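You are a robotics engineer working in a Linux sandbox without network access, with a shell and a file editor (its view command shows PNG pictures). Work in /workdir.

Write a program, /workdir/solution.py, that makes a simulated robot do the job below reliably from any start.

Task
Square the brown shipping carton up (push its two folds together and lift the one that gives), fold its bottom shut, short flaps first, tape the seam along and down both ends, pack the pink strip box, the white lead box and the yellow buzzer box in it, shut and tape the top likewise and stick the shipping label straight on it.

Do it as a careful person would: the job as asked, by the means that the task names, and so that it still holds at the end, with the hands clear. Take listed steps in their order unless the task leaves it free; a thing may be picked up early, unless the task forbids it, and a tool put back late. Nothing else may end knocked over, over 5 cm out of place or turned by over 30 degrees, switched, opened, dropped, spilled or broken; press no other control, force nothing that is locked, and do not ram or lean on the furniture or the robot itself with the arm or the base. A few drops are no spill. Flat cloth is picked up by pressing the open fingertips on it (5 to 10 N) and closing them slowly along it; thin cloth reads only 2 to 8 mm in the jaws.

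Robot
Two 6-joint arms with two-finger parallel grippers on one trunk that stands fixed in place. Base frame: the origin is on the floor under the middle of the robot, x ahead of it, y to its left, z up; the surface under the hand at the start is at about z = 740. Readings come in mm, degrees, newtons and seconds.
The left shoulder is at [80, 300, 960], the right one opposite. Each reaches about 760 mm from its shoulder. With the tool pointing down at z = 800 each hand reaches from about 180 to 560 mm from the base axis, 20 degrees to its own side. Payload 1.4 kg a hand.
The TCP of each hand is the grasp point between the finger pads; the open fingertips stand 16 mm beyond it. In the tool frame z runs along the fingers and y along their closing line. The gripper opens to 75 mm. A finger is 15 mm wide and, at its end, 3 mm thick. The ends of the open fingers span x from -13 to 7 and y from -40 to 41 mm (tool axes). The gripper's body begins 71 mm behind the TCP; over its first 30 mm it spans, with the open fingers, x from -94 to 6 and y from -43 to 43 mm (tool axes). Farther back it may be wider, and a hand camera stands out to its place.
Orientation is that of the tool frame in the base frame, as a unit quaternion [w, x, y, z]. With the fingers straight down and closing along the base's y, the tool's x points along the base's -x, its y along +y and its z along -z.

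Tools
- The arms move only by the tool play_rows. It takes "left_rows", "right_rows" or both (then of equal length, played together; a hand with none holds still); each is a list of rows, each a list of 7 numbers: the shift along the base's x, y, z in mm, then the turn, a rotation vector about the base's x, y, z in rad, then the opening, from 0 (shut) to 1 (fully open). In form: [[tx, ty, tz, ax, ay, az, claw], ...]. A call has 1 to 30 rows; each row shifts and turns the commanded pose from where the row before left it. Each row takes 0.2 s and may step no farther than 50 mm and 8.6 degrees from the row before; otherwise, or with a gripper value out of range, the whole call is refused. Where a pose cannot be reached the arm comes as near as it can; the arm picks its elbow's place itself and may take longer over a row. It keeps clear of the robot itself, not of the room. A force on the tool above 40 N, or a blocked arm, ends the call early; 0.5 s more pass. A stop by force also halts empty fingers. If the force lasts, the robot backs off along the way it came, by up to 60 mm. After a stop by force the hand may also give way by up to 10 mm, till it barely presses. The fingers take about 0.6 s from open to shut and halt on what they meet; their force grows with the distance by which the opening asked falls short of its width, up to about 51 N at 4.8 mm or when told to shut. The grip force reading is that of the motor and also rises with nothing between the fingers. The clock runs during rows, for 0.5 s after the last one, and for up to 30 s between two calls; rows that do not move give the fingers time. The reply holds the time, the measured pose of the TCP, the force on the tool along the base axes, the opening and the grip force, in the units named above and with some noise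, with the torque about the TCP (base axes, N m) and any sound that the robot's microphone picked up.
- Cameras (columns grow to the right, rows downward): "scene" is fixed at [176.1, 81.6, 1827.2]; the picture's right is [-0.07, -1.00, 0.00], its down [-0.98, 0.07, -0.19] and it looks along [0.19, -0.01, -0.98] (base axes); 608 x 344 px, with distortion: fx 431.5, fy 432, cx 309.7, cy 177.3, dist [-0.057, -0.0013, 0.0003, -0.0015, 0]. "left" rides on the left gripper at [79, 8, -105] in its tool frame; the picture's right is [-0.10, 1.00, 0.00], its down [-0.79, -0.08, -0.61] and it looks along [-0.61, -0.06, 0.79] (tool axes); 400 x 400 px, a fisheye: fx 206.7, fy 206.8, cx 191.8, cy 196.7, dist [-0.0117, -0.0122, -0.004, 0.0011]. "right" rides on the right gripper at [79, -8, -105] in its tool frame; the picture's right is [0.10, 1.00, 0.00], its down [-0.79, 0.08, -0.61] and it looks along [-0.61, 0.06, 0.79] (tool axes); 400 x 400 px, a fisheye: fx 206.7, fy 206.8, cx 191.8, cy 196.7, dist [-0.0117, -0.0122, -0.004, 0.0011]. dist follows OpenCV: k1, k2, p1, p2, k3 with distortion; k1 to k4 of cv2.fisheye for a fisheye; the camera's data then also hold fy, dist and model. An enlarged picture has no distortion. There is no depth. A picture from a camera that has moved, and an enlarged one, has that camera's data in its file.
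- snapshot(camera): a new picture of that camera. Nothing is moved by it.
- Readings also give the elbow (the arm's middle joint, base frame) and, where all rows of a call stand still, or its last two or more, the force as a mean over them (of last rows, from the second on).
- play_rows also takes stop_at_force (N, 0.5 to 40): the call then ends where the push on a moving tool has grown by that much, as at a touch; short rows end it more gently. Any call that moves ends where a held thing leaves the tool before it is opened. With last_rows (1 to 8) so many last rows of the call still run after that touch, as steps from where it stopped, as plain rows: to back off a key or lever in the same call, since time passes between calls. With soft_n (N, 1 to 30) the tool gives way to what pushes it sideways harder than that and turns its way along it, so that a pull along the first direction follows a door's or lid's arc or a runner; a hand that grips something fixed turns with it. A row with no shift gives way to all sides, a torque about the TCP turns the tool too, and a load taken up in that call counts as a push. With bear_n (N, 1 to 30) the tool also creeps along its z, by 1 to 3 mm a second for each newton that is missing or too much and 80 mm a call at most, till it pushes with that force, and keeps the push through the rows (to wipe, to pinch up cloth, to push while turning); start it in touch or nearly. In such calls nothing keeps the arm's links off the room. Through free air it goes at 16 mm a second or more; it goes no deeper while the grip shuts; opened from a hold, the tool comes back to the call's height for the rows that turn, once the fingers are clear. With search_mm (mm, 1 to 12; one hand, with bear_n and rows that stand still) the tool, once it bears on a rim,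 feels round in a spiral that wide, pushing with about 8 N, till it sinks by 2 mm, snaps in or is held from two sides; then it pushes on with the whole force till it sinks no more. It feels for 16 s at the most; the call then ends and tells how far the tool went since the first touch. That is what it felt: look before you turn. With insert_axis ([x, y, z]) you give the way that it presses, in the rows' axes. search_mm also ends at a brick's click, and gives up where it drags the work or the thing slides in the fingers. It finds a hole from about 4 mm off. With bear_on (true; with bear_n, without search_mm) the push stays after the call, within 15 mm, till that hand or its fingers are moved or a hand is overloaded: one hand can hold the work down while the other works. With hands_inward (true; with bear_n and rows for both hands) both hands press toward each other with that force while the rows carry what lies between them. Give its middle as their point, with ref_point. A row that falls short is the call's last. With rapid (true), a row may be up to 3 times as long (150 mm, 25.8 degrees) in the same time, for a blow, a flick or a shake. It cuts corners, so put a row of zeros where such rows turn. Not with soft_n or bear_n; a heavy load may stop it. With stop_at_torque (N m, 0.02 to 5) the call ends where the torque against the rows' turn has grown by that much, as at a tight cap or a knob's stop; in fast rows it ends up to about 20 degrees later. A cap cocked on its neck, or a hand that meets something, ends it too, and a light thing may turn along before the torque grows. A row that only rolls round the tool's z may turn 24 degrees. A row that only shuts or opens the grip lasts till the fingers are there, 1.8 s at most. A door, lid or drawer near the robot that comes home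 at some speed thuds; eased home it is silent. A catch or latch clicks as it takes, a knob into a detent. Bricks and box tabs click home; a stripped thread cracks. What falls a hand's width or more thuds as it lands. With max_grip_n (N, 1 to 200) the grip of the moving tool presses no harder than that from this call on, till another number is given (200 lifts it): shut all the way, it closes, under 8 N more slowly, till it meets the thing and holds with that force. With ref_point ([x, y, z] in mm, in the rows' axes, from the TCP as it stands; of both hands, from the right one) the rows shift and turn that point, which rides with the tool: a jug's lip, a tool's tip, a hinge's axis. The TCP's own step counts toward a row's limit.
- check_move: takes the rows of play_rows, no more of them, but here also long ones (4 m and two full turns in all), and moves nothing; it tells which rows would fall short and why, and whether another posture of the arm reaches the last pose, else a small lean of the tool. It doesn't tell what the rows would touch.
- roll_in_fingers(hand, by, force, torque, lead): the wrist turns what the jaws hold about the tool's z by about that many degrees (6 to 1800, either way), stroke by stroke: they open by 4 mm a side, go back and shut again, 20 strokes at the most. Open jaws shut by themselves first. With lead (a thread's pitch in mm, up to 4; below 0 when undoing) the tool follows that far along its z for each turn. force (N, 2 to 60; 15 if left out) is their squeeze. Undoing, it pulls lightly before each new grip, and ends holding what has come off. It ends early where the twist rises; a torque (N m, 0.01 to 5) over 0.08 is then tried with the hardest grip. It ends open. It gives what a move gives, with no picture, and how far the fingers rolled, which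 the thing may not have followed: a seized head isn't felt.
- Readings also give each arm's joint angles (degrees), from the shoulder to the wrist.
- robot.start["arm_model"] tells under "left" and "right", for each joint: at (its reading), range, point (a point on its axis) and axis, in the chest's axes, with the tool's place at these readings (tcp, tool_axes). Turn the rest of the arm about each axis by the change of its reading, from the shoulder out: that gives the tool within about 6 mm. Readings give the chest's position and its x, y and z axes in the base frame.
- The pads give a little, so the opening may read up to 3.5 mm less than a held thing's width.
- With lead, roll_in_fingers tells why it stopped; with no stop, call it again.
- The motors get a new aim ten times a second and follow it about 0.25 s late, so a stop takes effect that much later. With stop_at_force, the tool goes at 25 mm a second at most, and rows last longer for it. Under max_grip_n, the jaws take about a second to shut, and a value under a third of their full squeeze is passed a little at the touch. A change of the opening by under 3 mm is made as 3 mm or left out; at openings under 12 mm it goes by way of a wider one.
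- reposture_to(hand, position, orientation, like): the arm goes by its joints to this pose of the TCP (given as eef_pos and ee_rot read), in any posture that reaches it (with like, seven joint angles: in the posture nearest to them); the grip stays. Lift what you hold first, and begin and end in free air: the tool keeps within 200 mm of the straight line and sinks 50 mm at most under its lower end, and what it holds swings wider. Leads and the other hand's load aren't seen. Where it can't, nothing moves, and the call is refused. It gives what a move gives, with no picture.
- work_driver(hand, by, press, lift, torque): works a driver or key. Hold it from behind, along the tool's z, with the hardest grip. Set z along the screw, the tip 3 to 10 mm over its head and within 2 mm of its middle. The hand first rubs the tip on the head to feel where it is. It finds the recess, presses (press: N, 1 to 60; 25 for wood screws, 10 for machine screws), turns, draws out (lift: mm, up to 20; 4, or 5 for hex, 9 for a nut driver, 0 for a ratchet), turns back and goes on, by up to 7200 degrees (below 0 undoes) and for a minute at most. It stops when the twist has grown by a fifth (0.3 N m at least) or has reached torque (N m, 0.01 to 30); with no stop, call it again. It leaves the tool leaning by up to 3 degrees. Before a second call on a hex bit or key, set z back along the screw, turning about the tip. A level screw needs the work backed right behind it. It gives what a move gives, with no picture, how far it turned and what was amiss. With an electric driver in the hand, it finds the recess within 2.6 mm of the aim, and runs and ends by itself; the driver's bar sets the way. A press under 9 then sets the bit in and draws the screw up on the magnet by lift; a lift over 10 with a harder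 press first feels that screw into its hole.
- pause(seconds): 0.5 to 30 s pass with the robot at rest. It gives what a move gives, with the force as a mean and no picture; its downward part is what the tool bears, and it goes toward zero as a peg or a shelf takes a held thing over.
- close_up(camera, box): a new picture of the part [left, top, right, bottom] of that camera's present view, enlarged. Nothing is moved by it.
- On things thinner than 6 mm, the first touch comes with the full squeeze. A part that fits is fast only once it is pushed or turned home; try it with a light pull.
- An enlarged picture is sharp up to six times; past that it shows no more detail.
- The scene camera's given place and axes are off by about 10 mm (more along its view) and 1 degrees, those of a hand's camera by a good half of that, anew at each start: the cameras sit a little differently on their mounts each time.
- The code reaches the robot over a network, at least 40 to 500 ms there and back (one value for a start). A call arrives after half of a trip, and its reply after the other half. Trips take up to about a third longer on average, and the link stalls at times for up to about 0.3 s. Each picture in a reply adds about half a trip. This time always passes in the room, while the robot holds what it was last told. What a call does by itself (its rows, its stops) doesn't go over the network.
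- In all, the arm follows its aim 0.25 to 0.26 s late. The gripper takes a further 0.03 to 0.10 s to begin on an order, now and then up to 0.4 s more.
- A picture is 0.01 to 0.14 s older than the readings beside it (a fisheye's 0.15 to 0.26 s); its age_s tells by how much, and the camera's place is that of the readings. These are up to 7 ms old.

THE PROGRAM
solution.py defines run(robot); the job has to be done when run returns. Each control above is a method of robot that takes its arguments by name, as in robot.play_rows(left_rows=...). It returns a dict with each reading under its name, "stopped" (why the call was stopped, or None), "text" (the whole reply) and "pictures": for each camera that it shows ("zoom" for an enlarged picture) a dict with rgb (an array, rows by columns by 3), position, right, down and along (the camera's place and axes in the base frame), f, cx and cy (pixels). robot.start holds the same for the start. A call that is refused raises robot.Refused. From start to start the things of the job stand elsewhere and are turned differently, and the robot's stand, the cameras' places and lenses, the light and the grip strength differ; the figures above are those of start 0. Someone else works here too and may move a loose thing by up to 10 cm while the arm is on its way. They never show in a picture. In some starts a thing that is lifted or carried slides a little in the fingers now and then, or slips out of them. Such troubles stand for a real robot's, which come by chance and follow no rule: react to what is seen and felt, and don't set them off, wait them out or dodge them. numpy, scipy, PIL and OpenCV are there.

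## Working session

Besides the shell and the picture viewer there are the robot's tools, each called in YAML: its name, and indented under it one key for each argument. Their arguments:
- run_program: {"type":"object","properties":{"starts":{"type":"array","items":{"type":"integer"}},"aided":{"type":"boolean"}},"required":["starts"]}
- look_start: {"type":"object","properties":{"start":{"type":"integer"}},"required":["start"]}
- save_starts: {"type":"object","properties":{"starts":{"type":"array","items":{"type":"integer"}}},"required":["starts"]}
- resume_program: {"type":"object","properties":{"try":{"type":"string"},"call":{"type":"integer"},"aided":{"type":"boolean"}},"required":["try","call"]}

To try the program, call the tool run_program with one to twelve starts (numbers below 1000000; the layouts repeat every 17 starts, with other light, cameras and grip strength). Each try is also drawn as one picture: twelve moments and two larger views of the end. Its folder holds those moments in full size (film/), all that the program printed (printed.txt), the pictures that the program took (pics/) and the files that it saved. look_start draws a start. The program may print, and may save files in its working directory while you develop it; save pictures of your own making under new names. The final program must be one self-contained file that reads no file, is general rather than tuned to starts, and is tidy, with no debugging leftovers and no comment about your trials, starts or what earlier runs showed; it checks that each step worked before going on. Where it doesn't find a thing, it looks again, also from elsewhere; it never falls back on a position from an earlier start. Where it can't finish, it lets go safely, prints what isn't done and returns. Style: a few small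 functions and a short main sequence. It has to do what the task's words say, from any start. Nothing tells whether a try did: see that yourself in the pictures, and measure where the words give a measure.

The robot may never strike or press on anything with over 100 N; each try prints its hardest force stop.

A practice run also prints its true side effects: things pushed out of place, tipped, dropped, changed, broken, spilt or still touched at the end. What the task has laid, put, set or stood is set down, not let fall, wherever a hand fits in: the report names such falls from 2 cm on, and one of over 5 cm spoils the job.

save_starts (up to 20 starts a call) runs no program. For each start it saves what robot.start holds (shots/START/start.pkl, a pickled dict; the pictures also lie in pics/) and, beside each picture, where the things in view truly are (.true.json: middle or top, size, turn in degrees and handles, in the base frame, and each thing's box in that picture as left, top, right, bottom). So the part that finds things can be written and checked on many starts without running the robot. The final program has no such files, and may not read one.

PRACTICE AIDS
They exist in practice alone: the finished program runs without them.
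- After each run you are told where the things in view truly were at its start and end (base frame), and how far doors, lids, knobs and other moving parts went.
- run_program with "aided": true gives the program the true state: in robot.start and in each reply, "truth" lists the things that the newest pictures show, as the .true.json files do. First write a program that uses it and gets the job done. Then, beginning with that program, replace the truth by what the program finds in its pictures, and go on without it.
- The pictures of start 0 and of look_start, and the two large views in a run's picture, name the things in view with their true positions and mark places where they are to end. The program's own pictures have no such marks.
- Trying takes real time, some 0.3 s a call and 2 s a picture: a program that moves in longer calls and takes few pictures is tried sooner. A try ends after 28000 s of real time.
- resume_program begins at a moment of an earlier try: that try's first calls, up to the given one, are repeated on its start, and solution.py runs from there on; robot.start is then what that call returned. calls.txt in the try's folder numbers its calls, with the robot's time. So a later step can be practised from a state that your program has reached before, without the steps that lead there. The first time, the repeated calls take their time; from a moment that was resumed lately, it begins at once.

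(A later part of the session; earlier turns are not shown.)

```bash
cd /workdir && cat fin/see.py fin/things.py L.py k2.py src/dev.py
```

```text
from mask import *

HUES = {'green': (-52, -33), 'card': (19, -35), 'grey': (-2, -8), 'pink': (36, -2), 'yellow': (14, -105), 'red': (90, -17), 'tape': (42, -75)}
CUBE_RIM = np.array([p for p in itertools.product((-1, -0.33, 0.33, 1), repeat=3) if (np.abs(p) == 1).sum() > 1])


def colours(view):
    """For each known colour, how likely each pixel shows it; the table's green sets the white balance."""
    if not hasattr(view, 'colours'):
        logs = 100 * np.log(cv2.GaussianBlur(view.rgb.astype(np.float32), (0, 0), 0.6) + 2)
        hue = logs[..., ::2] - logs[..., 1:2]
        green = hue[np.linalg.norm(hue - HUES['green'], axis=2) < 25]
        if len(green) > 2000:
            hue -= (np.median(green, 0) - HUES['green']).clip(-12, 12)
        like = np.array([np.exp(-((hue - np.float32(h)) ** 2).sum(2).clip(0, 9000) / 250) for h in HUES.values()])
        view.colours, view.free = dict(zip(HUES, like / like.sum(0))), open_part(view).astype(np.float32)
        view.colours['white'] = view.colours['grey'] * ((logs[..., 1] - (np.median(logs[..., 1][view.free > 0]) + 15)) / 20).clip(0, 1)
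    return view.colours


def evidence(view, weights):
    """A picture that speaks for (above 0) or against a thing, from weights of colours."""
    return sum(w * colours(view)[name] for name, w in weights.items()) * view.free


def scale_at(view, points):
    """Pixels to a millimetre at these places."""
    return view.f[0] / np.linalg.norm(points - view.T[:3, 3], axis=-1)


def trust(view, points):
    return 0.25 if view.camera == 'scene' else np.minimum(1.0, scale_at(view, points) / 0.8) ** 3


def overhead(views, weights, grid):
    """The mean evidence of the views on a level grid; 0 where none of them sees it."""
    total, share = 0, 0.01
    for view in views:
        weight = trust(view, grid) * units(view.T[:3, 3] - grid)[..., 2].clip(0) ** 2
        total = total + weight * resample(view, evidence(view, weights), grid)
        share = share + weight * resample(view, view.free, grid)
    return (total / share).astype(np.float32)


def best_place(grid, layers, yaws):
    """The pose on a grid where patterns (functions of the thing's x and y) fit their pictures best, and the score."""
    step, best = np.linalg.norm(grid[0, 1] - grid[0, 0]), (-np.inf, None)
    for yaw in yaws:
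        score = 0
        for picture, pattern, reach in layers:
            spots = lattice(np.eye(4), [step * np.ceil(reach / step)] * 2, step) @ turn(Z, yaw)
            score = score + cv2.filter2D(picture, -1, pattern(spots[..., 0], spots[..., 1]).astype(np.float32), borderType=cv2.BORDER_CONSTANT)
        peak = np.unravel_index(score.argmax(), score.shape)
        best = max(best, (score[peak], pose(grid[peak], turn(Z, yaw))), key=lambda b: b[0])
    return best[1], best[0]


def oblong(size, rim=0.0, at=(0, 0)):
    """Pattern that takes the mean within an oblong, less the mean of a rim round it."""
    def pattern(x, y):
        out = np.maximum(np.abs(x - at[0]) - size[0] / 2, np.abs(y - at[1]) - size[1] / 2)
        inside, around = out < 0, (out >= 0) & (out < rim)
        return inside / inside.sum() - around / max(1, around.sum())
    return pattern


def block(size, at=(0, 0, 0)):
    """Points along the edges of a block."""
    return CUBE_RIM * size / 2 + at


def silhouette(view, parts):
    """The window of the picture that holds these convex parts, and their mask in it."""
    px = view.project(parts)
    seen = np.isfinite(px).all(-1)
    if seen.sum() < 3:
        return np.s_[:0, :0], np.zeros((0, 0), np.uint8)
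    size = view.rgb.shape[1::-1]
    low, high = px[seen].min(0).clip(0, size).astype(int), (px[seen].max(0) + 2).clip(0, size).astype(int)
    mask = np.zeros((high - low)[::-1], np.uint8)
    for part, ok in zip(px, seen) if mask.size else ():
        if ok.sum() > 2:
            cv2.fillConvexPoly(mask, cv2.convexHull(((part[ok] - low).clip(-2000, 2000) * 16).astype(np.int32)), 1, shift=4)
    return np.s_[low[1]:high[1], low[0]:high[0]], mask


def outline_score(views, weights, near):
    """A function that tells how much evidence (in square mm) the silhouette of convex parts covers."""
    proofs = [(view, evidence(view, weights) * np.float32(trust(view, near) / scale_at(view, near) ** 2)) for view in views]

    def score(parts):
        shapes = [silhouette(view, parts) for view, _ in proofs]
        return sum(float((proof[window] * mask).sum()) for (_, proof), (window, mask) in zip(proofs, shapes))
    return score


def climb(score, steps, rounds=2):
    """The changes, from zero, at which a score is greatest."""
    x = np.zeros(len(steps))
    for k in range(rounds):
        simplex = np.vstack([x, x + np.eye(len(x)) * (-0.4) ** k])
        x = minimize(lambda x: -score(x * steps), x, method='Nelder-Mead', options={'initial_simplex': simplex, 'xatol': 0.03, 'fatol': np.inf, 'maxfev': 60 * len(x)}).x
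    return x * steps


def slid(T, x):
    """A pose shifted by x[0], x[1] and turned by x[2] on the table."""
    return pose(T[:3, 3] + (x[0], x[1], 0), turn(Z, x[2]) @ T[:3, :3])


def best_views(views, point, count=6):
    def worth(view):
        colours(view)
        return trust(view, point) * resample(view, view.free, lattice(pose(point), (50, 50), 25)).mean() ** 2 * unit(view.T[:3, 3] - point)[2]
    return [view for view in sorted(views, key=worth, reverse=True)[:count] if worth(view) > 0]


def fit_outline(views, T, parts, weights):
    """Slide a thing of convex parts on the table till its silhouette fits the pictures."""
    score = outline_score(best_views(views, T[:3, 3]), weights, T[:3, 3])
    return slid(T, climb(lambda x: score(apply(slid(T, x), parts)), vec(10, 10, 6)))
from see import *

BOXES = {'pink': vec(115, 52, 36), 'white': vec(105, 55, 38), 'yellow': vec(80, 54, 34)}
LABEL, LABEL_HEIGHT = vec(114, 76, 0), 75
FLAT = vec(374, 255, 10)
SOLID = {'grey': 1, 'pink': 1, 'yellow': 1, 'tape': 1, 'green': -1, 'card': -0.6}
CARD = {'card': 1, 'tape': 0.6, 'green': -1, 'grey': -0.5, 'pink': -0.2, 'yellow': -0.5, 'red': -0.5}
GUN_PAINT = {'red': 1, 'tape': 1, 'pink': 0.5, 'green': -1, 'grey': -0.6, 'card': -0.3}
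PAPER = {'white': 2, 'grey': -1, 'green': -1, 'card': -1}
ROLL_RIM = np.array([(36 + 54.5 * np.cos(a), 8 + 54.5 * np.sin(a), z) for a in np.arange(16) * np.pi / 8 for z in (-24, 24)])
GUN_PARTS = np.array([ROLL_RIM, block(vec(128, 30, 22), (-89, -17, -5))])


def area(height, near=None, reach=170, step=4.0):
    """A level grid over the whole table or round a pose."""
    if near is None:
        return lattice(pose((490, -70, TABLE + height)), (400, 720), step)
    return lattice(pose((*near[:2, 3], TABLE + height)), (reach, reach), step)


def find_table(views):
    """Pose of the corner of the table that is nearest on the left."""
    grid = lattice(pose((450, 0, TABLE)), (450, 950), 5)
    green = cv2.morphologyEx((overhead(views, {'green': 1}, grid) > 0.5).astype(np.uint8), cv2.MORPH_OPEN, np.ones((7, 7)))
    spots = grid[green > 0]
    yaw = min(np.arange(-6, 6.1, 0.5), key=lambda a: -np.percentile((spots @ turn(Z, a))[:, 0], 0.3) + np.percentile((spots @ turn(Z, a))[:, 1], 99.7))
    along = spots @ turn(Z, yaw)
    return pose(turn(Z, yaw) @ (np.percentile(along[:, 0], 0.3), np.percentile(along[:, 1], 99.7), TABLE), turn(Z, yaw))


def find_leaflet(marks):
    """The block behind the leaflet's printed face."""
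    spots = marks[(marks[:, 2] > TABLE + 90) & (marks[:, 2] < TABLE + 290) & (marks[:, 0] > 480)]
    for most in (60, 25, 10, 5):
        plane = np.linalg.lstsq(np.c_[spots[:, 1:] - (0, TABLE), np.ones(len(spots))], spots[:, 0], rcond=None)[0]
        spots = spots[np.abs(np.c_[spots[:, 1:] - (0, TABLE), np.ones(len(spots))] @ plane - spots[:, 0]) < most]
    y = np.percentile(spots[:, 1], (1, 99)).mean()
    foot = pose((plane[2] + plane[0] * y, y, TABLE), turn(Z, -np.degrees(np.arctan(plane[0]))) @ turn(Y, np.degrees(np.arctan(plane[1]))))
    return foot @ pose((100, 0, 130)), vec(100, 225, 175)


def find_box(views, name, near=None):
    size, grid = BOXES[name], area(BOXES[name][2], near)
    hues = {hue: 2.5 if hue == name else -2.5 for hue in ('pink', 'yellow')}
    layers = [(overhead(views, SOLID, grid), oblong(size, 16), 85), (overhead(views, hues, grid), oblong(size + 12), 75)]
    T, score = best_place(grid, layers, range(0, 180, 12))
    log('   ', name, 'score %.2f' % score)  #D
    if score > 0.8:
        return fit_outline(views, shifted(T, -size[2] / 2 * Z), [block(size)], SOLID)


def find_flat(views, near=None):
    """The flat carton's middle, with x from its short panel to its printed one."""
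    grid = area(FLAT[2], near, 330)
    T, score = best_place(grid, [(overhead(views, CARD, grid), oblong(FLAT, 20), 250)], range(0, 180, 6))
    log('    flat score %.2f' % score)  #D
    if score > 0.8:
        T = fit_outline(views, shifted(T, -FLAT[2] / 2 * Z), [block(FLAT)], CARD)
        ink = 0
        for view in best_views(views, T[:3, 3]):
            strip = lattice(shifted(T, 7 * Z), (150, 28), 1.5)
            grey = resample(view, view.rgb[..., 1], strip)
            dark = cv2.morphologyEx(grey, cv2.MORPH_BLACKHAT, np.ones((9, 9))) * resample(view, colours(view)['card'] * view.free, strip)
            ink += dark[:, -60:].mean() - dark[:, :60].mean()
        log('    ink %.1f' % ink)  #D
        return slid(T, (0, 0, 180 * (ink < 0)))


def find_gun(views, near=None):
    grid = area(45, near, 260)
    layers = [(overhead(views, GUN_PAINT, grid), oblong((96, 96), 18, (36, 8)), 130), (overhead(views, {'red': 1}, grid), oblong((120, 28), 0, (-90, -17)), 160)]
    T, score = best_place(grid, layers, range(0, 360, 8))
    log('    gun score %.2f' % score)  #D
    if score > 1.0:
        return fit_outline(views, shifted(T, -16 * Z), GUN_PARTS, GUN_PAINT)


def find_label(views, near=None):
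    """The label's middle, with x from its free end into the feeder."""
    grid = area(LABEL_HEIGHT, near)
    feeder = overhead(views, {'grey': 1, 'white': -1}, grid)
    layers = [(overhead(views, PAPER, grid), oblong(LABEL, 14), 85), (feeder, lambda x, y: oblong((118, 118), 0, (25, 0))(x, y) * 2, 110)]
    T, score = best_place(grid, layers, range(0, 360, 8))
    log('    label score %.2f' % score)  #D
    if score > 1.0:
        return fit_outline(views, T, [block(LABEL)], PAPER)
import sys,pickle,glob,json,os,time,re,types
def log(*a): print(*a)
for _f in os.environ.get('MODS','kin cam plan rig mask cal see things carton').split():
    if os.path.exists('/workdir/fin/%s.py'%_f): exec(compile(re.sub(r'^from (kin|cam|plan|rig|mask|cal|see|things|carton) import \*$','',open('/workdir/fin/%s.py'%_f).read(),flags=re.M),'/workdir/fin/%s.py'%_f,'exec'))
np.set_printoptions(precision=2,suppress=True,linewidth=200)
_l=open('/workdir/lib.py').read(); exec(_l[_l.index('def lastrun'):_l.index('HP=')]); exec(_l[_l.index('def load'):])
def layout(n):
    T={}
    for f in glob.glob('/workdir/shots/%d/pics/*.true.json'%(n%17)):
        for t in json.load(open(f))['things']: T[t['name']]=t
    return T
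def things(V): return {t['name']:t for v in V for t in v.truth or []}
def fake_rig(V):
    r=Rig.__new__(Rig); r.arms={h:copy.copy(a) for h,a in V[0].arms.items()}; r.scene_shift=np.eye(4); r.blocks={}
    r.robot=types.SimpleNamespace(start={'pictures':{'scene':{'position':next(v for v in V if v.camera=='scene').given[:3,3]}}}); return r
def calviews(d):
    V=load(d+'/cal.pkl'); Ts,P,errs,sh=pickle.load(open(d+'/fit.pkl','rb')); rig=fake_rig(V); rig.scene_shift=sh
    for v in V:
        for h,a in v.arms.items(): a.offset,a.mount=errs[h]
        rig.correct(v)
    G=pose(R=turn(Z,(errs['left'][0][0]+errs['right'][0][0])/2))
    return V,P,G
CAL=sorted(glob.glob('/workdir/runs/098_*'))+['/workdir/runs/097_start%d'%n for n in (1,5,8)]
from L import *
def yaw_of(T): return np.degrees(np.arctan2(T[1,0],T[0,0]))
def true_things(T):
    o={}
    for k,t in T.items():
        if 'box' in k: o[k.split()[0]]=pose(t['centre'],turn(Z,t['yaw']))
    t=T['brown shipping carton inside']; R=turn(Z,t['yaw']); o['flat']=pose(vec(*t['top'][:2],745)+44.5*R[:,1]+75*R[:,0],R)
    t=T['red tape gun']; o['gun']=pose(t['centre'],turn(Z,t['yaw'])); t=T['shipping label']; o['label']=pose(t['centre'],turn(Z,t['yaw']+90)); return o
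if __name__=='__main__':
  for d in CAL if len(sys.argv)<2 else [CAL[int(k)] for k in sys.argv[1:]]:
    V,P,G=calviews(d); T=true_things(things(V)); t0=time.time(); out=[]; log=lambda *a:out.append(a[-1].split()[-1])
    F={n:find_box(V,n) for n in BOXES}; F.update(flat=find_flat(V),gun=find_gun(V),label=find_label(V)); tb=find_table(V); lf=find_leaflet(P)
    ks=[k for k in F if F[k] is not None and gap(F[k],T[k])[0]<60]; A=np.array([F[k][:3,3] for k in ks]); B=np.array([T[k][:3,3] for k in ks]); a,b=A.mean(0),B.mean(0)
    ang=np.degrees(np.arctan2(np.cross(B-b,A-a)[:,2].sum(),((A-a)*(B-b))[:,:2].sum())); R=turn(Z,ang); G2=pose(a-R@b,R)
    print(d[-7:],'%.0fs'%(time.time()-t0),out,'table',tb[:2,3].round(),round(yaw_of(tb),1),'leaf',apply(lf[0],(-100,0,-130)).round(),'G',G2[:3,3].round(1),round(ang,1),round(yaw_of(G),1))
    print('     ',' '.join('%s %s %.1f'%(k[:3],None if F[k] is None else (F[k][:2,3]-(G2@T[k])[:2,3]).round(1),0 if F[k] is None else (yaw_of(F[k])-yaw_of(G2@T[k])+p/2)%p-p/2) for k in F for p in [180 if k in BOXES else 360]))
    pickle.dump((F,G2),open(d+'/things.pkl','wb'))
import pickle, os, time
np.set_printoptions(precision=1,suppress=True,linewidth=200)
_logf=open('log.txt','w')
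def log(*a): print(*a,file=_logf,flush=True)
def status(rig,tag='',hands=SIDE):
    for h in hands:
        a=rig.arms[h]; T=a.at()
        log(tag,'t%.0f'%rig.reply['time'],h[0],'at',T[:3,3],'err',T[:3,3]-a.aim[:3,3],'%.1fdeg'%gap(T,a.aim)[1],'F',a.force,'w',a.width)
SHOTS=[]
def shot(rig,tag,camera='scene',at=None,size=200):
    box=None
    if at is not None:
        v=View(rig.robot.start['pictures'][camera]) if camera=='scene' and 'scene' in rig.robot.start.get('pictures',{}) else rig.look(camera)
        c=v.project(vec(*at)); r=size*v.f[0]/np.linalg.norm(vec(*at)-v.T[:3,3]); H,W=v.rgb.shape[:2]; a=W/H
        box=[max(0,c[0]-r*a),max(0,c[1]-r),min(W,c[0]+r*a),min(H,c[1]+r)]
    v=rig.look(camera,box); cv2.imwrite('s%02d_%s.png'%(len(SHOTS),tag),v.rgb[:,:,::-1]); v.tag=tag; SHOTS.append(v)
    pickle.dump([s.__dict__ for s in SHOTS],open('shots.pkl','wb'))
    return v
def cal0(rig):
    rig.arms['left'].offset=vec(-0.5,-0.8,-0.38,-3.0,-0.65,0.13); rig.arms['right'].offset=vec(-0.5,-0.7,-0.1,2.8,0.25,0.76)
    for a in rig.arms.values(): a.aim=a.at()
def truth(rig,cam='scene',say=True,r=None):
    r=r or rig.robot.snapshot(camera=cam); T={t['name'].replace('brown shipping carton','c').strip():t for t in r['truth']}
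    if say: log('   T:',' '.join('%s=%.0f'%(''.join(w[0] for w in n.split()[1:]) if not n.startswith('c b') else 'K'+''.join(w[0] for w in n.split()[2:]),t['now']) for n,t in sorted(T.items()) if 'now' in t), {n:(t.get('centre',t.get('top')),t['yaw'],t.get('tilt')) for n,t in T.items() if n in ('c','c inside')})
    return T
def tool(p,z,x=None,y=None,point=TIP):
    R=axes(z,x=x,y=y); return pose(np.asarray(p,float)-R@point,R)
def jac(h,q,point=(0,0,0)):
    T,P,ax=chain(h,q); return np.cross(ax,apply(T,point)-P)/1000, ax
def torques(rig,h):
    a=rig.arms[h]; Jv,Jw=jac(h,a.q); tau=Jv@a.force+Jw@np.array(rig.reply[h+'_torque'])
    log('     ',h[0],'dq',a.q-joints_for(h,a.sent)[0],'tau',np.array2string(tau,precision=2))
def brief(rig,cam='scene'):
    T=truth(rig,cam,False); c=T.get('c',{}); w=[T[n]['now'] for n in ('c left wall','c right wall') if n in T]
    log('     wall',w,c.get('centre'),c.get('yaw'),c.get('tilt'),'back',T.get('c back wall',{}).get('centre')); return T
def flat_frame(T):
    t=T['c inside']; R=turn(Z,t['yaw']); return pose(vec(*t['top'][:2],740)+44.5*R[:,1],R)
class Counted:
    """Counts calls, so that a stage can be resumed."""
    def __init__(s,robot,n=0): s.__dict__.update(_r=robot,n=n,start=robot.start,Refused=robot.Refused)
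    def __getattr__(s,k):
        f=getattr(s._r,k)
        def g(**a):
            s.n+=1; return f(**a)
        return g
def save(rig,name,**extra):
    arms={h:a.__dict__ for h,a in rig.arms.items()}
    pickle.dump((rig.robot.n,arms,extra),open('ck_%s.pkl'%name,'wb')); log('CHECKPOINT',name,'call',rig.robot.n)
def begin(robot,ck=None):
    rig=Rig(Counted(robot))
    if ck is None: return rig,{}
    n,arms,extra=pickle.load(open('/workdir/runs/%s.pkl'%ck,'rb')); rig.robot.n=n
    for h in arms: rig.arms[h].__dict__.update(arms[h])
    return rig,extra
def ang(rig,tag='',cam='scene'):
    T=truth(rig,cam,False); k={'left':'l','right':'r','front':'f','back':'b'}
    s=' '.join('%s%s=%.0f'%(k[n.split()[1]],n.split()[2][0].upper(),t['now']) for n,t in sorted(T.items()) if 'now' in t and (abs(t['now'])>1) and n!='c back wall')
    c=T.get('c',{}); log('  ',tag,s,c.get('centre',''),c.get('yaw',''),c.get('tilt','')); return T
HAND_PTS=np.array([(0,40,16),(0,-40,16),(-94,43,-71),(-94,-43,-71),(0,75,-71),(0,-75,-71),(-94,43,-101),(-94,-43,-101),(100,0,-95),(100,0,-125),(-44,0,-166),(-80,0,-166)],float)
def can(rig,h,poses):
    prev=rig.arms[h].sent; rows=[]
    for B in poses: rows.append(np.r_[B[:3,3]-prev[:3,3],rotvec(B[:3,:3]@prev[:3,:3].T),1].tolist()); prev=B
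    return rig.robot.check_move(**{h+'_rows':rows})['text']
def cparts(th):
    c,s=np.cos(np.radians(th)),np.sin(np.radians(th)); P={}
    for n,p,h in (('front',(-75*c,-75*s-2),50.5),('back',(75*c,75*s+2),50.5),('left',(-110-2*s,2*c),46.5),('right',(110+2*s,-2*c),46.5)):
        P['c %s wall'%n if n!='front' else 'c']=('centre',vec(p[0],0,p[1]))
        P['c %s bottom flap'%n]=('pivot',vec(p[0],-h,p[1])); P['c %s top flap'%n]=('pivot',vec(p[0],h,p[1]))
    return P
def ctruth(rig,tag='',say=True):
    """true carton frame (centre; u, v, w), wall angle, things"""
    T={}
    for c in ('scene','left','right'):
        T.update(truth(rig,c,False))
        if sum(k.startswith('c ') for k in T)>=7: break
    th=next((T[k]['now'] if k!='c back wall' else 180-T[k]['now'] for k in ('c left wall','c right wall','c back wall') if k in T),90)
    P=cparts(th); ks=[k for k in P if k in T]; A=[P[k][1] for k in ks]; B=[vec(*T[k][P[k][0]]) for k in ks]; a,b=np.mean(A,0),np.mean(B,0)
    A=[p-a for p in A]; B=[p-b for p in B]
    for k in ks:
        if 'flap' in k and k.split()[1] in('front','back'):
            A.append(X*60*(1 if k in('c back bottom flap','c front top flap') else -1)); B.append(60*vec(*T[k]['axis']))
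    R=Rotation.align_vectors(np.array(B),np.array(A))[0].as_matrix(); K=pose(b-R@a,R)
    if say:
        s=' '.join('%s%s=%.0f'%(n.split()[1][0],n.split()[2][0].upper(),t['now']) for n,t in sorted(T.items()) if 'flap' in n and abs(t['now'])>1)
        log('  ',tag,'th=%.0f'%th,s,'| c',K[:3,3],'yaw %.1f'%np.degrees(np.arctan2(R[1,0],R[0,0])),'uz %.2f'%R[2,0],'v',np.array2string(R[:,1],precision=2),[(n,t) for n,t in T.items() if 'tape' in n and 'gun' not in n] or '')
    note(rig,K,th,T); return K,th,T
def note(rig,K,th,T):
    c,s=np.cos(np.radians(th)),np.sin(np.radians(th)); hv=128
    rig.blocks['carton']=(K,(114+75*abs(c),hv,75*s+4))
    for k,t in T.items():
        if 'box' in k or 'feeder' in k: rig.blocks[k]=(pose(t['centre'],turn(Z,t['yaw'])),vec(*t.get('size',(120,118,75)))/2)
    rig.blocks.setdefault('leaflet',(pose((760,100,900)),(130,260,170)))
```

```bash
cd /workdir && for f in sq stand fold2 e18 fold3 gun tape; do echo "#### $f"; cat src/$f.py; done
```

```text
#### sq
def square0(rig):
    cal0(rig); L,R=rig.arms['left'],rig.arms['right']
    C=pose((392,86,740),turn(Z,-87)); u,v=C[:3,0],C[:3,1]
    P=lambda a,z:apply(C,(a,0,z))
    G=12
    l=lambda a,z,k=0.7:tool(P(a,z),-Z+k*u,x=-v); r=lambda a,z,k=0.58:tool(P(a,z),-Z-k*u,x=-v,point=TIP+(0,G/2+3,0))
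    rig.move({'left':l(-122,60,0),'right':r(380,60)},claw={'left':0,'right':G/75})
    rig.move({'left':l(-122,3,0),'right':r(380,15)},speed=60); rig.settle('left','right')
    rig.move({'left':l(-25,0,0)},speed=30); rig.move({'left':l(-35,3,0)},speed=30)
    C=flat_frame(truth(rig)); u,v=C[:3,0],C[:3,1]
    rig.move({'left':l(-120,4),'right':r(272,12)},speed=60); rig.settle('left','right')
    rig.move({'left':l(-118,0),'right':r(268,5)},speed=30)
    rig.move({'left':l(-113,0),'right':r(258,5)},speed=30); status(rig,'touch')
    rig.move({'left':l(-113,0),'right':r(258,7)},push={'left':18*u-3*Z,'right':-18*u},speed=30)
    for th,F in ((7,18),(12,16),(18,13),(25,10),(45,7),(70,5),(86,4)):
        a=np.radians(th); k=0.58+th/90*0.3
        rig.move({'left':l(-114,0),'right':r(110+150*np.cos(a),4+150*np.sin(a),k)},push={'left':F*u-3*Z,'right':-F*(u*np.cos(a*.4)+Z*np.sin(a*.3))},speed=40)
    ang(rig,'squared'); return C
#### stand
def stand0(rig,K,th,S,g=28,b=38,up=-50):
    L,R=rig.arms['left'],rig.arms['right']; u,v=K[:3,0],K[:3,1]
    B=K@pose(cparts(th)['c back wall'][1]); edge=apply(B,(up,-127.5,0)); far=apply(K,cparts(th)['c'][1]+(0,127.5,-2))
    gg,bb=np.radians([g,b]); f=v*np.cos(gg)-Z*np.sin(gg); n=v*np.sin(gg)+Z*np.cos(gg)
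    Rt=axes(f*np.cos(bb)+u*np.sin(bb),x=-u)
    P=lambda tilt,off,deep=22:pose(apply(about(far,u,-tilt),edge)+f*deep+n*off,Rt)
    rig.move({'left':shifted(L.aim,-35*u+15*Z)},push={'left':0*Z}); rig.move({'left':shifted(L.aim,-10*u+60*Z)})
    rig.travel('left',shifted(P(0,8,-30),-25*u),60/75); rig.settle('left')
    rig.move({'left':[shifted(P(0,10,0),-12*u),P(0,22)]},speed=50); rig.settle('left'); status(rig,'under',['left']); ctruth(rig,'under')
    rig.move({'left':P(1,11)},claw={'left':26/75},speed=60); ctruth(rig,'26')
    goals={'left':[P(8,6),P(16,2),P(24,0)],'right':[shifted(R.aim,30*u+40*Z),shifted(R.aim,70*u+50*Z)]}
    if not rig.move(goals,claw={'left':0},push={'right':0*Z},speed=160): rig.move({h:p[-1] for h,p in goals.items()},claw={'left':0})
    ctruth(rig,'0'); status(rig,'shut'); shot(rig,'shut',at=(380,0,880),size=200)
    rig.move({'right':shifted(R.aim,90*u-40*v-20*Z),'left':shifted(L.aim,25*Z)}); ctruth(rig,'free')
    A=L.aim; Bq=S@pose((up,77,77-22+8),axes((np.sin(bb),0,-np.cos(bb)),x=-X))
    rig.move({'left':[shifted(blend(A,Bq,s),Z*48*np.sin(np.pi*s)) for s in np.linspace(0,1,7)[1:]]}); rig.settle('left'); ctruth(rig,'hang'); status(rig,'hang',['left'])
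def hold_back(rig,S,lift=0):
    t=lambda p:end_tool(S,1,p,40)
    rig.travel('right',t((105,77,100+lift)),50/75); rig.settle('right'); rig.move({'right':t((52,77,42+lift))},speed=60); rig.settle('right'); rig.grip({'right':0}); status(rig,'back',['right'])
#### fold2
def mouth(K,z=918):
    u=unit(K[:3,0]*(1,1,0)); u=u*np.sign(-u[1]); return pose((K[0,3],K[1,3],z),np.column_stack([u,np.cross(Z,u),Z]))
def end_tool(S,side,p,b,lean=0,finger=0):
    """Tool entering the mouth from one end, jaws across the seam, fingertips at p."""
    b=np.radians(b); R=turn(X,lean)@axes(vec(-side*np.sin(b),0,-np.cos(b)),x=vec(side,0,-1))
    return S@pose(vec(*p)-R@TIP-turn(X,lean)@Y*finger,R)
def both(f): return {h:f(-SIDE[h]) for h in SIDE}
SHORT=[(150,40,52,26,15,0),(105,40,52,26,15,4),(85,40,50,26,15,5),(70,38,44,28,15,4),(60,22,24,32,8,3),(56,8,-3,38,3,3),(60,0,-27,42,0,3)]
def short(rig,h,S):
    s=-SIDE[h]; P=[end_tool(S,s,(s*u,w,z),b,lean) for u,w,z,b,lean,f in SHORT]
    F=[-f*(s*S[:3,0]*np.cos(a)+Z*np.sin(a)) for (*_,f),a in zip(SHORT,np.radians([0,0,10,35,65,90,105]))]
    rig.move({h:P[0]},{h:0},{h:0*Z}); rig.settle(h)
    rig.move({h:P[1:4]},push={h:F[1:4]},speed=20); ctruth(rig,'short')
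    rig.move({h:P[4:]},push={h:F[4:]},speed=30); ctruth(rig,'short'); status(rig,'short',[h])
    rig.move({h:[end_tool(S,s,p,42) for p in ((s*75,0,25),(s*150,10,70))]},push={h:0*Z},speed=70); ctruth(rig,'short free')
def fork(rig,S):
    L,R=rig.arms['left'],rig.arms['right']; u=S[:3,0]; b=52
    t=lambda p:end_tool(S,1,p,b)
    rig.move({'right':[t((150,60,70)),t((125,70,45))]},{'right':50/75}); rig.settle('right')
    rig.move({'right':[t((70,72,32)),t((56,74,5))]},push={'right':[0*Z,-2*Z]},speed=50); rig.settle('right'); rig.grip({'right':12/75}); ctruth(rig,'fork')
    unpinch(rig,'left',S)
    rig.move({'left':[end_tool(S,-1,p,45) for p in ((-150,-20,70),(-65,-25,40),(-58,-25,0))]},{'left':0},{'left':[0*Z,0*Z,-2.5*Z]},speed=60); ctruth(rig,'pressed')
    P=R.aim; pivot=apply(S,(0,72,-2))
    rig.move({'right':[about(pivot,u,a)@P for a in (12,25)]},spin=12); rig.grip({'right':0})
    rig.move({'right':[about(pivot,u,a)@P for a in (42,60)]},spin=12); ctruth(rig,'roll'); status(rig,'roll',['right'])
def back(rig,S):
    L,R=rig.arms['left'],rig.arms['right']; u=S[:3,0]; t=lambda p:end_tool(S,-1,p,30)
    rig.move({'left':[t((-70,-30,40)),t((-60,-15,65)),t((-50,27,55))]},push={'left':0*Z}); rig.settle('left')
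    rig.move({'left':t((-50,25,34))},push={'left':-4*Z},speed=30); ctruth(rig,'touch'); status(rig,'touch')
    rig.grip({'right':14/75}); P=R.aim
    rig.move({'right':[shifted(P,-P[:3,2]*d+u*d*.2) for d in (30,95)],'left':[t((-50,24,28)),t((-50,22,6))]},push={'right':0*Z,'left':[-5*Z,-9*Z]},speed=40); ctruth(rig,'out'); status(rig,'out'); shot(rig,'out',at=(380,0,900),size=200)
def front(rig,S):
    L,R=rig.arms['left'],rig.arms['right']; u=S[:3,0]; t=lambda p:end_tool(S,1,p,66)
    rig.swing({'right':t((140,-77,72))},{'right':45/75}); rig.settle('right'); rig.move({'right':t((76,-77,46))},speed=60); rig.settle('right'); rig.grip({'right':0}); ctruth(rig,'pinch')
    P=R.aim; pivot=apply(S,(0,-77,0))
    rig.move({'right':[about(pivot,u,-a)@P for a in (10,20,30,40,50,58)]},push={'right':-2*Z},spin=10); ctruth(rig,'roll'); status(rig,'roll'); shot(rig,'roll',at=(380,0,900),size=200)
def press(rig,S):
    L,R=rig.arms['left'],rig.arms['right']; u=S[:3,0]; t=lambda p:end_tool(S,-1,p,30)
    rig.move({'left':[t((-55,26,35)),t((-70,20,70))]},push={'left':0*Z}); ctruth(rig,'free')
    rig.move({'left':t((-72,0,66))},{'left':56/75}); rig.settle('left'); rig.move({'left':t((-72,0,38))},push={'left':-7*Z},speed=30); ctruth(rig,'touch'); status(rig,'touch')
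    rig.grip({'right':20/75}); P=R.aim; Q=about(P[:3,3],u,14)@P
    rig.move({'right':[shifted(blend(P,Q,d/60),-P[:3,2]*d) for d in (30,60)],'left':[t((-72,0,34)),t((-72,0,28))]},push={'right':0*Z,'left':-8*Z},speed=40); ctruth(rig,'out')
    rig.move({'left':t((-72,0,7))},{'left':40/75},{'left':-12*Z},speed=30); ctruth(rig,'shut'); status(rig,'shut'); shot(rig,'shut',at=(380,0,900),size=200)
def pinch(rig,h,S,b=42):
    s=-SIDE[h]; t=lambda p:end_tool(S,s,p,b)
    rig.move({h:[t((s*150,40,80)),t((s*105,77,95))]},{h:60/75}); rig.settle(h); rig.move({h:t((s*52,77,42))},speed=60); rig.settle(h); rig.grip({h:0})
    rig.move({h:rig.arms[h].aim},push={h:-2*Z}); status(rig,'pinch',[h])
def unpinch(rig,h,S,b=42):
    s=-SIDE[h]; t=lambda p:end_tool(S,s,p,b)
    rig.grip({h:60/75}); rig.move({h:[t((s*85,77,70)),t((s*125,72,85)),t((s*160,50,80))]},push={h:0*Z})
#### e18
def run(robot):
    rig,ex=begin(robot,'047_start0/ck_held'); L,R=rig.arms['left'],rig.arms['right']; S,th=ex['S'],ex['th']
    lt=lambda p:end_tool(S,-1,p,48,finger=38); u=S[:3,0]
    def wall(t,d=100,o=10,h=-20):
        t=np.radians(t); return (-110-d*np.cos(t)-o*np.sin(t),75-d*np.sin(t)+o*np.cos(t),h)
    rig.travel('left',lt(wall(th,o=60,h=40)),1)
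    rig.move({'left':lt(wall(th,o=35))}); rig.settle('left')
    rig.move({'left':[lt(wall(t)) for t in np.linspace(th,122,12)],'right':shifted(R.aim,-9*Z)},push={'left':[3*u]*12},speed=60); ctruth(rig,'pushed')
    rig.move({'left':lt((-185,10,10))},push={'left':0*u},speed=70); ctruth(rig,'rest')
    short(rig,'left',S); save(rig,'short1',S=S)
    K,th,T=ctruth(rig,'later')
    if T['c left bottom flap']['now']<45: return
    pinch(rig,'left',S); unpinch(rig,'right',S); K,th,T=ctruth(rig,'handed'); S=mouth(K)
    short(rig,'right',S); K,th,T=ctruth(rig,'later'); S=mouth(K); save(rig,'short2',S=S)
    close_longs(rig,S); save(rig,'shut',S=S)
#### fold3
def flap_tool(S,a=0,r=54,u=88,b=69):
    """The left hand's fingers astride the far long flap, which is folded by a."""
    return about(apply(S,(0,77,0)),S[:3,0],a)@end_tool(S,-1,(-u,77,r),b)
def take_flap(rig,S):
    rig.move({'left':[flap_tool(S,0,70,155),flap_tool(S,0,62,128)]},{'left':55/75},{'left':0*Z}); rig.settle('left')
    rig.move({'left':flap_tool(S)},speed=60); rig.settle('left'); rig.grip({'left':0}); status(rig,'pinch',['left'])
def bridge_tool(S,p,b=47,yaw=14):
    b=np.radians(b); R=turn(Z,yaw)@axes((-np.sin(b),0,-np.cos(b)),x=(-1,0,1)); return S@pose(vec(*p)-R@TIP,R)
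def bridge(rig,S):
    L,R=rig.arms['left'],rig.arms['right']
    rig.travel('right',bridge_tool(S,(40,-30,100)),0); rig.move({'right':bridge_tool(S,(-50,-44,55))}); rig.settle('right')
    rig.move({'right':bridge_tool(S,(-52,-44,2))},push={'right':-4*Z},speed=40); ctruth(rig,'bridge'); status(rig,'bridge'); shot(rig,'bridge',at=(380,-30,900),size=200)
    rig.move({'left':[flap_tool(S,a) for a in (14,27,40)]},spin=14); ctruth(rig,'40'); status(rig,'40')
    rig.move({'right':[bridge_tool(S,(-40,-44,40)),bridge_tool(S,(20,-44,100))]},push={'right':0*Z})
    rig.move({'left':[flap_tool(S,a) for a in (52,62,69)]},spin=14); ctruth(rig,'76'); status(rig,'76'); save(rig,'rolled',S=S)
def arc(S,a,u=10,r=58):
    """The right hand's near fingertip on the near long flap, which is folded by a."""
    a=np.radians(a); return end_tool(S,1,(u,-77+r*np.sin(a)-5*np.cos(a)+38,r*np.cos(a)+4*np.sin(a)),34)
def front(rig,S):
    L,R=rig.arms['left'],rig.arms['right']; t=lambda *p:end_tool(S,1,p,34)
    rig.travel('right',shifted(arc(S,-14),40*Z),1); rig.move({'right':arc(S,-14)}); rig.settle('right')
    rig.move({'right':[arc(S,a,r=55) for a in (0,15,30,45)]+[t(10,0,30)]},speed=35); rig.settle('right'); ctruth(rig,'front'); status(rig,'front')
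    rig.move({'right':t(10,0,14)},{'right':60/75},{'right':-3*Z},speed=30); ctruth(rig,'cover'); status(rig,'cover')
    rig.grip({'left':16/75}); rig.move({'left':[flap_tool(S,70,58,112),flap_tool(S,70,62,150)]},speed=40); K,th,T=ctruth(rig,'out'); S=mouth(K)
    rig.move({'right':t(10,0,3)},{'right':50/75},{'right':-8*Z},speed=30); K,th,T=ctruth(rig,'shut'); status(rig,'shut'); S=mouth(K)
    l=lambda *p:end_tool(S,-1,p,34)
    rig.move({'left':[l(-150,10,70),l(-85,0,30)]},{'left':1}); rig.settle('left'); rig.move({'left':l(-85,0,3)},push={'left':-8*Z},speed=30)
    rig.move({'right':[t(20,0,30),t(80,0,70)]},push={'right':0*Z}); K,th,T=ctruth(rig,'left holds'); status(rig,'shut')
    shot(rig,'shut',at=(380,-30,900),size=200); save(rig,'shut',S=mouth(K))
#### gun
ROLLER=vec(141.5,-50.5,0)
GRIP_A=tool((-58,-17,-6),(np.sin(.44),0,-np.cos(.44)),x=-X,point=np.zeros(3))
GRIP_B=tool((-38,-17,-5),-Z,x=X,point=np.zeros(3))
GUN_BALLS=[(-135,-17,0,22),(-95,-17,0,22),(-50,-17,0,25),(36,8,0,62),(100,-30,0,36),(138,-48,0,32)]
def carry_gun(arm,H):
    I=inv(H); arm.weight,arm.weight_at,arm.point=4.7,apply(I,(20,-5,0)),apply(I,ROLLER); arm.held=[(*apply(I,b[:3]),b[3]) for b in GUN_BALLS]
def drop_load(arm): arm.weight,arm.point,arm.held=0.0,TIP,()
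def gun_at(p,s,a):
    """Gun frame with the roller's middle at p, travel s, lean a."""
    a=np.radians(a); xg=-np.cos(a)*Z+np.sin(a)*s; yg=-np.sin(a)*Z-np.cos(a)*s
    R=np.column_stack([xg,yg,np.cross(xg,yg)]); return pose(p-R@ROLLER,R)
def gunlog(rig,H,tag,cam='scene'):
    T=truth(rig,cam,False); g=T.get('red tape gun'); R=rig.arms['right']; G=R.at()@inv(H)
    log(tag,'gun',g and (g['centre'],g['yaw'],g['tilt']),'mine',G[:3,3],'roller',apply(G,ROLLER),'err',apply(R.at(),R.point)-apply(R.aim,R.point),'F',R.force,[(n,{k:v for k,v in t.items() if k not in('name','box')}) for n,t in T.items() if 'tape' in n and 'gun' not in n],[l for l in rig.reply['text'].split('\n') if 'sound' in l or 'hear' in l]); return g
def pick_gun(rig,G,H):
    R=rig.arms['right']; rig.travel('right',shifted(G@H,75*Z),0.75); rig.settle('right'); rig.move({'right':G@H},speed=60); rig.settle('right'); rig.grip({'right':0}); carry_gun(R,H)
    rig.move({'right':shifted(G@H,40*Z)},speed=50)
def put_gun(rig,G,H):
    R=rig.arms['right']; rig.move({'right':shifted(G@H,25*Z)},speed=80); rig.settle('right'); rig.move({'right':shifted(G@H,-2*Z)},speed=30); drop_load(R); rig.move({'right':G@H}); rig.grip({'right':.75}); rig.move({'right':shifted(G@H,75*Z)})
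#### tape
class Abort(Exception): pass
def need(rig,tag,least=80,face='bottom'):
    K,th,T=ctruth(rig,tag)
    if any(t['now']<least for n,t in T.items() if n in ('c front %s flap'%face,'c back %s flap'%face)): shot(rig,'abort',at=(400,-50,900),size=220); raise Abort(tag)
    return K,th,T
def natural(h,p,tilt=25,roll=0):
    out=unit((np.asarray(p,float)-arm_base(h))*(1,1,0)); a=np.radians(tilt)
    return tool(p,out*np.sin(a)-Z*np.cos(a),x=turn(out*np.sin(a)-Z*np.cos(a),roll)@(-out-Z))
def SF(c,psi,z): return pose((*c,z),turn(Z,psi-180))
def grip_b(b=15,hx=-42):
    b=np.radians(b); return tool((hx,-17,-5),(np.sin(b),0,-np.cos(b)),x=X,point=np.zeros(3))
def true_h(rig,H):
    R=rig.arms['right']; g=gunlog(rig,H,'true'); G=R.at()@inv(H); G[:3,3]=g['centre']; H=inv(G)@R.at(); carry_gun(R,H); return H
def aimed(p,az,tilt,roll=0):
    d=turn(Z,az)@vec(np.sin(np.radians(tilt)),0,-np.cos(np.radians(tilt))); return tool(p,d,x=turn(d,roll)@-Z)
def heard(rig): return [l for l in rig.reply['text'].split('\n') if 'hear' in l]
def far_down(rig,S,a=69):
    t=lambda *p:end_tool(S,1,p,30)
    rig.travel('right',t(72,32,60),0); rig.settle('right'); rig.move({'right':t(72,32,19)},push={'right':-2*Z},speed=40); ctruth(rig,'touch')
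    rig.grip({'left':16/75}); rig.move({'left':[flap_tool(S,a+1,58,112),flap_tool(S,a+1,62,150)]},speed=40); K,th,T=ctruth(rig,'out'); S=mouth(K)
    rig.move({'right':t(72,34,3)},push={'right':-6*Z},speed=30); K,th,T=ctruth(rig,'far down'); status(rig,'far down',['right']); return mouth(K)
def near_down(rig,S,u=-72,r=56):
    t=lambda *p:end_tool(S,-1,p,34)
    def arc(a):
        a=np.radians(a); return t(u,-77+r*np.sin(a)-5*np.cos(a)+38,r*np.cos(a)+4*np.sin(a))
    rig.travel('left',shifted(arc(-16),45*Z),1); rig.move({'left':arc(-16)}); rig.settle('left')
    rig.move({'left':[arc(a) for a in (0,15,30,45)]+[t(u,0,30)]},speed=40); rig.settle('left'); ctruth(rig,'near')
    rig.move({'left':t(u,0,3)},push={'left':-7*Z},speed=30); K,th,T=need(rig,'shut'); status(rig,'shut',['left']); return mouth(K)
def cover(rig,h,S):
    s=-SIDE[h]; t=lambda *p:end_tool(S,s,p,34)
    rig.travel(h,t(s*85,0,35),1); rig.settle(h); rig.move({h:t(s*85,0,3)},push={h:-6*Z},speed=30)
def lift(rig,h,by=45): rig.move({h:shifted(rig.arms[h].aim,by*Z)},push={h:0*Z})
def swivel(rig,h,S,by):
    s=-SIDE[h]; o='left' if h=='right' else 'right'; held=inv(S)@rig.arms[o].aim
    t=lambda F,w,z:aimed(apply(F,(s*92,-s*w,z)),-75 if h=='left' else 50,35 if h=='left' else 25)
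    rig.travel(h,t(S,115,30),0); rig.move({h:t(S,110,-22)}); rig.settle(h); rig.move({h:t(S,88,-22)},speed=50)
    pivot=apply(S,(-s*112,0,0)); Fs=[about(pivot,Z,k)@S for k in np.linspace(0,by,5)[1:]]
    rig.move({h:[t(F,86,-22) for F in Fs],o:[F@held if o=='left' else pose(apply(F@held,TIP)-(S@held)[:3,:3]@TIP,(S@held)[:3,:3]) for F in Fs]},push={h:[2.5*s*F[:3,1] for F in Fs]},speed=45,spin=15); F=Fs[-1]
    rig.move({h:[t(F,108,-18),t(F,112,40)]},push={h:0*Z})
    K,th,T=ctruth(rig,'swivel'); log('plan',F[:3,3],np.degrees(np.arctan2(F[1,0],F[0,0])),'holder in S',apply(inv(mouth(K)),apply(rig.arms[o].at(),TIP))); return mouth(K)
def fetch_gun(rig,G,H):
    pick_gun(rig,G,GRIP_A)
    G2=pose((375,-400,769),turn(Z,58)); rig.move({'right':[shifted(blend(G,G2,s)@GRIP_A,40*Z) for s in (.25,.5,.75,1)]}); put_gun(rig,G2,GRIP_A); g=gunlog(rig,GRIP_A,'put','right')
    G2=pose(g['centre'],turn(Z,g['yaw'])); rig.blocks['gun']=(G2,(160,70,32))
    pick_gun(rig,G2,H); del rig.blocks['gun']; gunlog(rig,H,'B','right'); rig.move({'right':shifted(rig.arms['right'].aim,100*Z)})
def roll(rig,S,H,tag,way,n=None,F=5,**k):
    R=rig.arms['right']; u=S[:3,0]
    for uu,h,a in way:
        rig.firm({'right':[gun_at(apply(S,(uu,0,h)),-u,a)@H]},push={'right':0*Z if n is None else -F*n},bearing={} if n is None else {'right':n},**k)
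        log(tag,(uu,h),'roller',apply(inv(S),apply(R.at(),R.point)),'F',S[:3,:3].T@R.force,'trim',R.trim,heard(rig))
def side_hold(S,*p): return aimed(apply(S,p),-100,55,-60)
def stroke(rig,S,H,F=5):
    L,R=rig.arms['left'],rig.arms['right']; u=S[:3,0]
    rig.move({'right':gun_at(apply(S,(140,0,-52)),-u,25)@H}); rig.settle('right')
    roll(rig,S,H,'up',[(126,-52,25),(126,-34,25),(126,-16,25)],u,F,speed=25); ctruth(rig)
    roll(rig,S,H,'corner',[(132,-4,25),(132,22,24),(112,26,23),(96,24,22),(94,20,22)],speed=40)
    roll(rig,S,H,'top',[(92,14,22),(65,14,21),(35,14,20),(5,14,18)],Z,F,speed=35); ctruth(rig); save(rig,'half',S=S,H=H)
    rig.move({'left':[shifted(L.aim,25*Z),shifted(L.aim,35*Z+70*S[:3,1]),side_hold(S,-50,135,25)]},{'left':0},push={'left':0*Z}); ctruth(rig,'left off')
    roll(rig,S,H,'end',[(-25,14,6),(-60,14,-10),(-92,14,-25)],Z,F,speed=35); ctruth(rig)
    rig.move({'left':[side_hold(S,10,100,25),side_hold(S,40,50,25)]}); rig.move({'left':side_hold(S,40,50,0)},push={'left':-12*Z},speed=40); status(rig,'hold',['left']); save(rig,'hold',S=S,H=H)
    finish(rig,S,H,F)
def finish(rig,S,H,F=5):
    u=S[:3,0]
    roll(rig,S,H,'edge',[(-104,14,-30)],Z,F,speed=35)
    roll(rig,S,H,'corner',[(-120,22,-38),(-138,16,-48),(-138,-16,-55),(-134,-22,-55)],speed=40); ctruth(rig)
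    roll(rig,S,H,'down',[(-126,-22,-55),(-126,-40,-55),(-126,-56,-55)],-u,F,speed=25); ctruth(rig); shot(rig,'down',at=(380,0,900),size=220)
    roll(rig,S,H,'tilt',[(-132,-58,-28)],-u,.6*F,spin=14); rig.relax('right'); roll(rig,S,H,'pull',[(-160,-72,-25)],speed=30); ctruth(rig)
    rig.move({'left':[side_hold(S,40,55,30),side_hold(S,-30,130,30)]},push={'left':0*Z})
```

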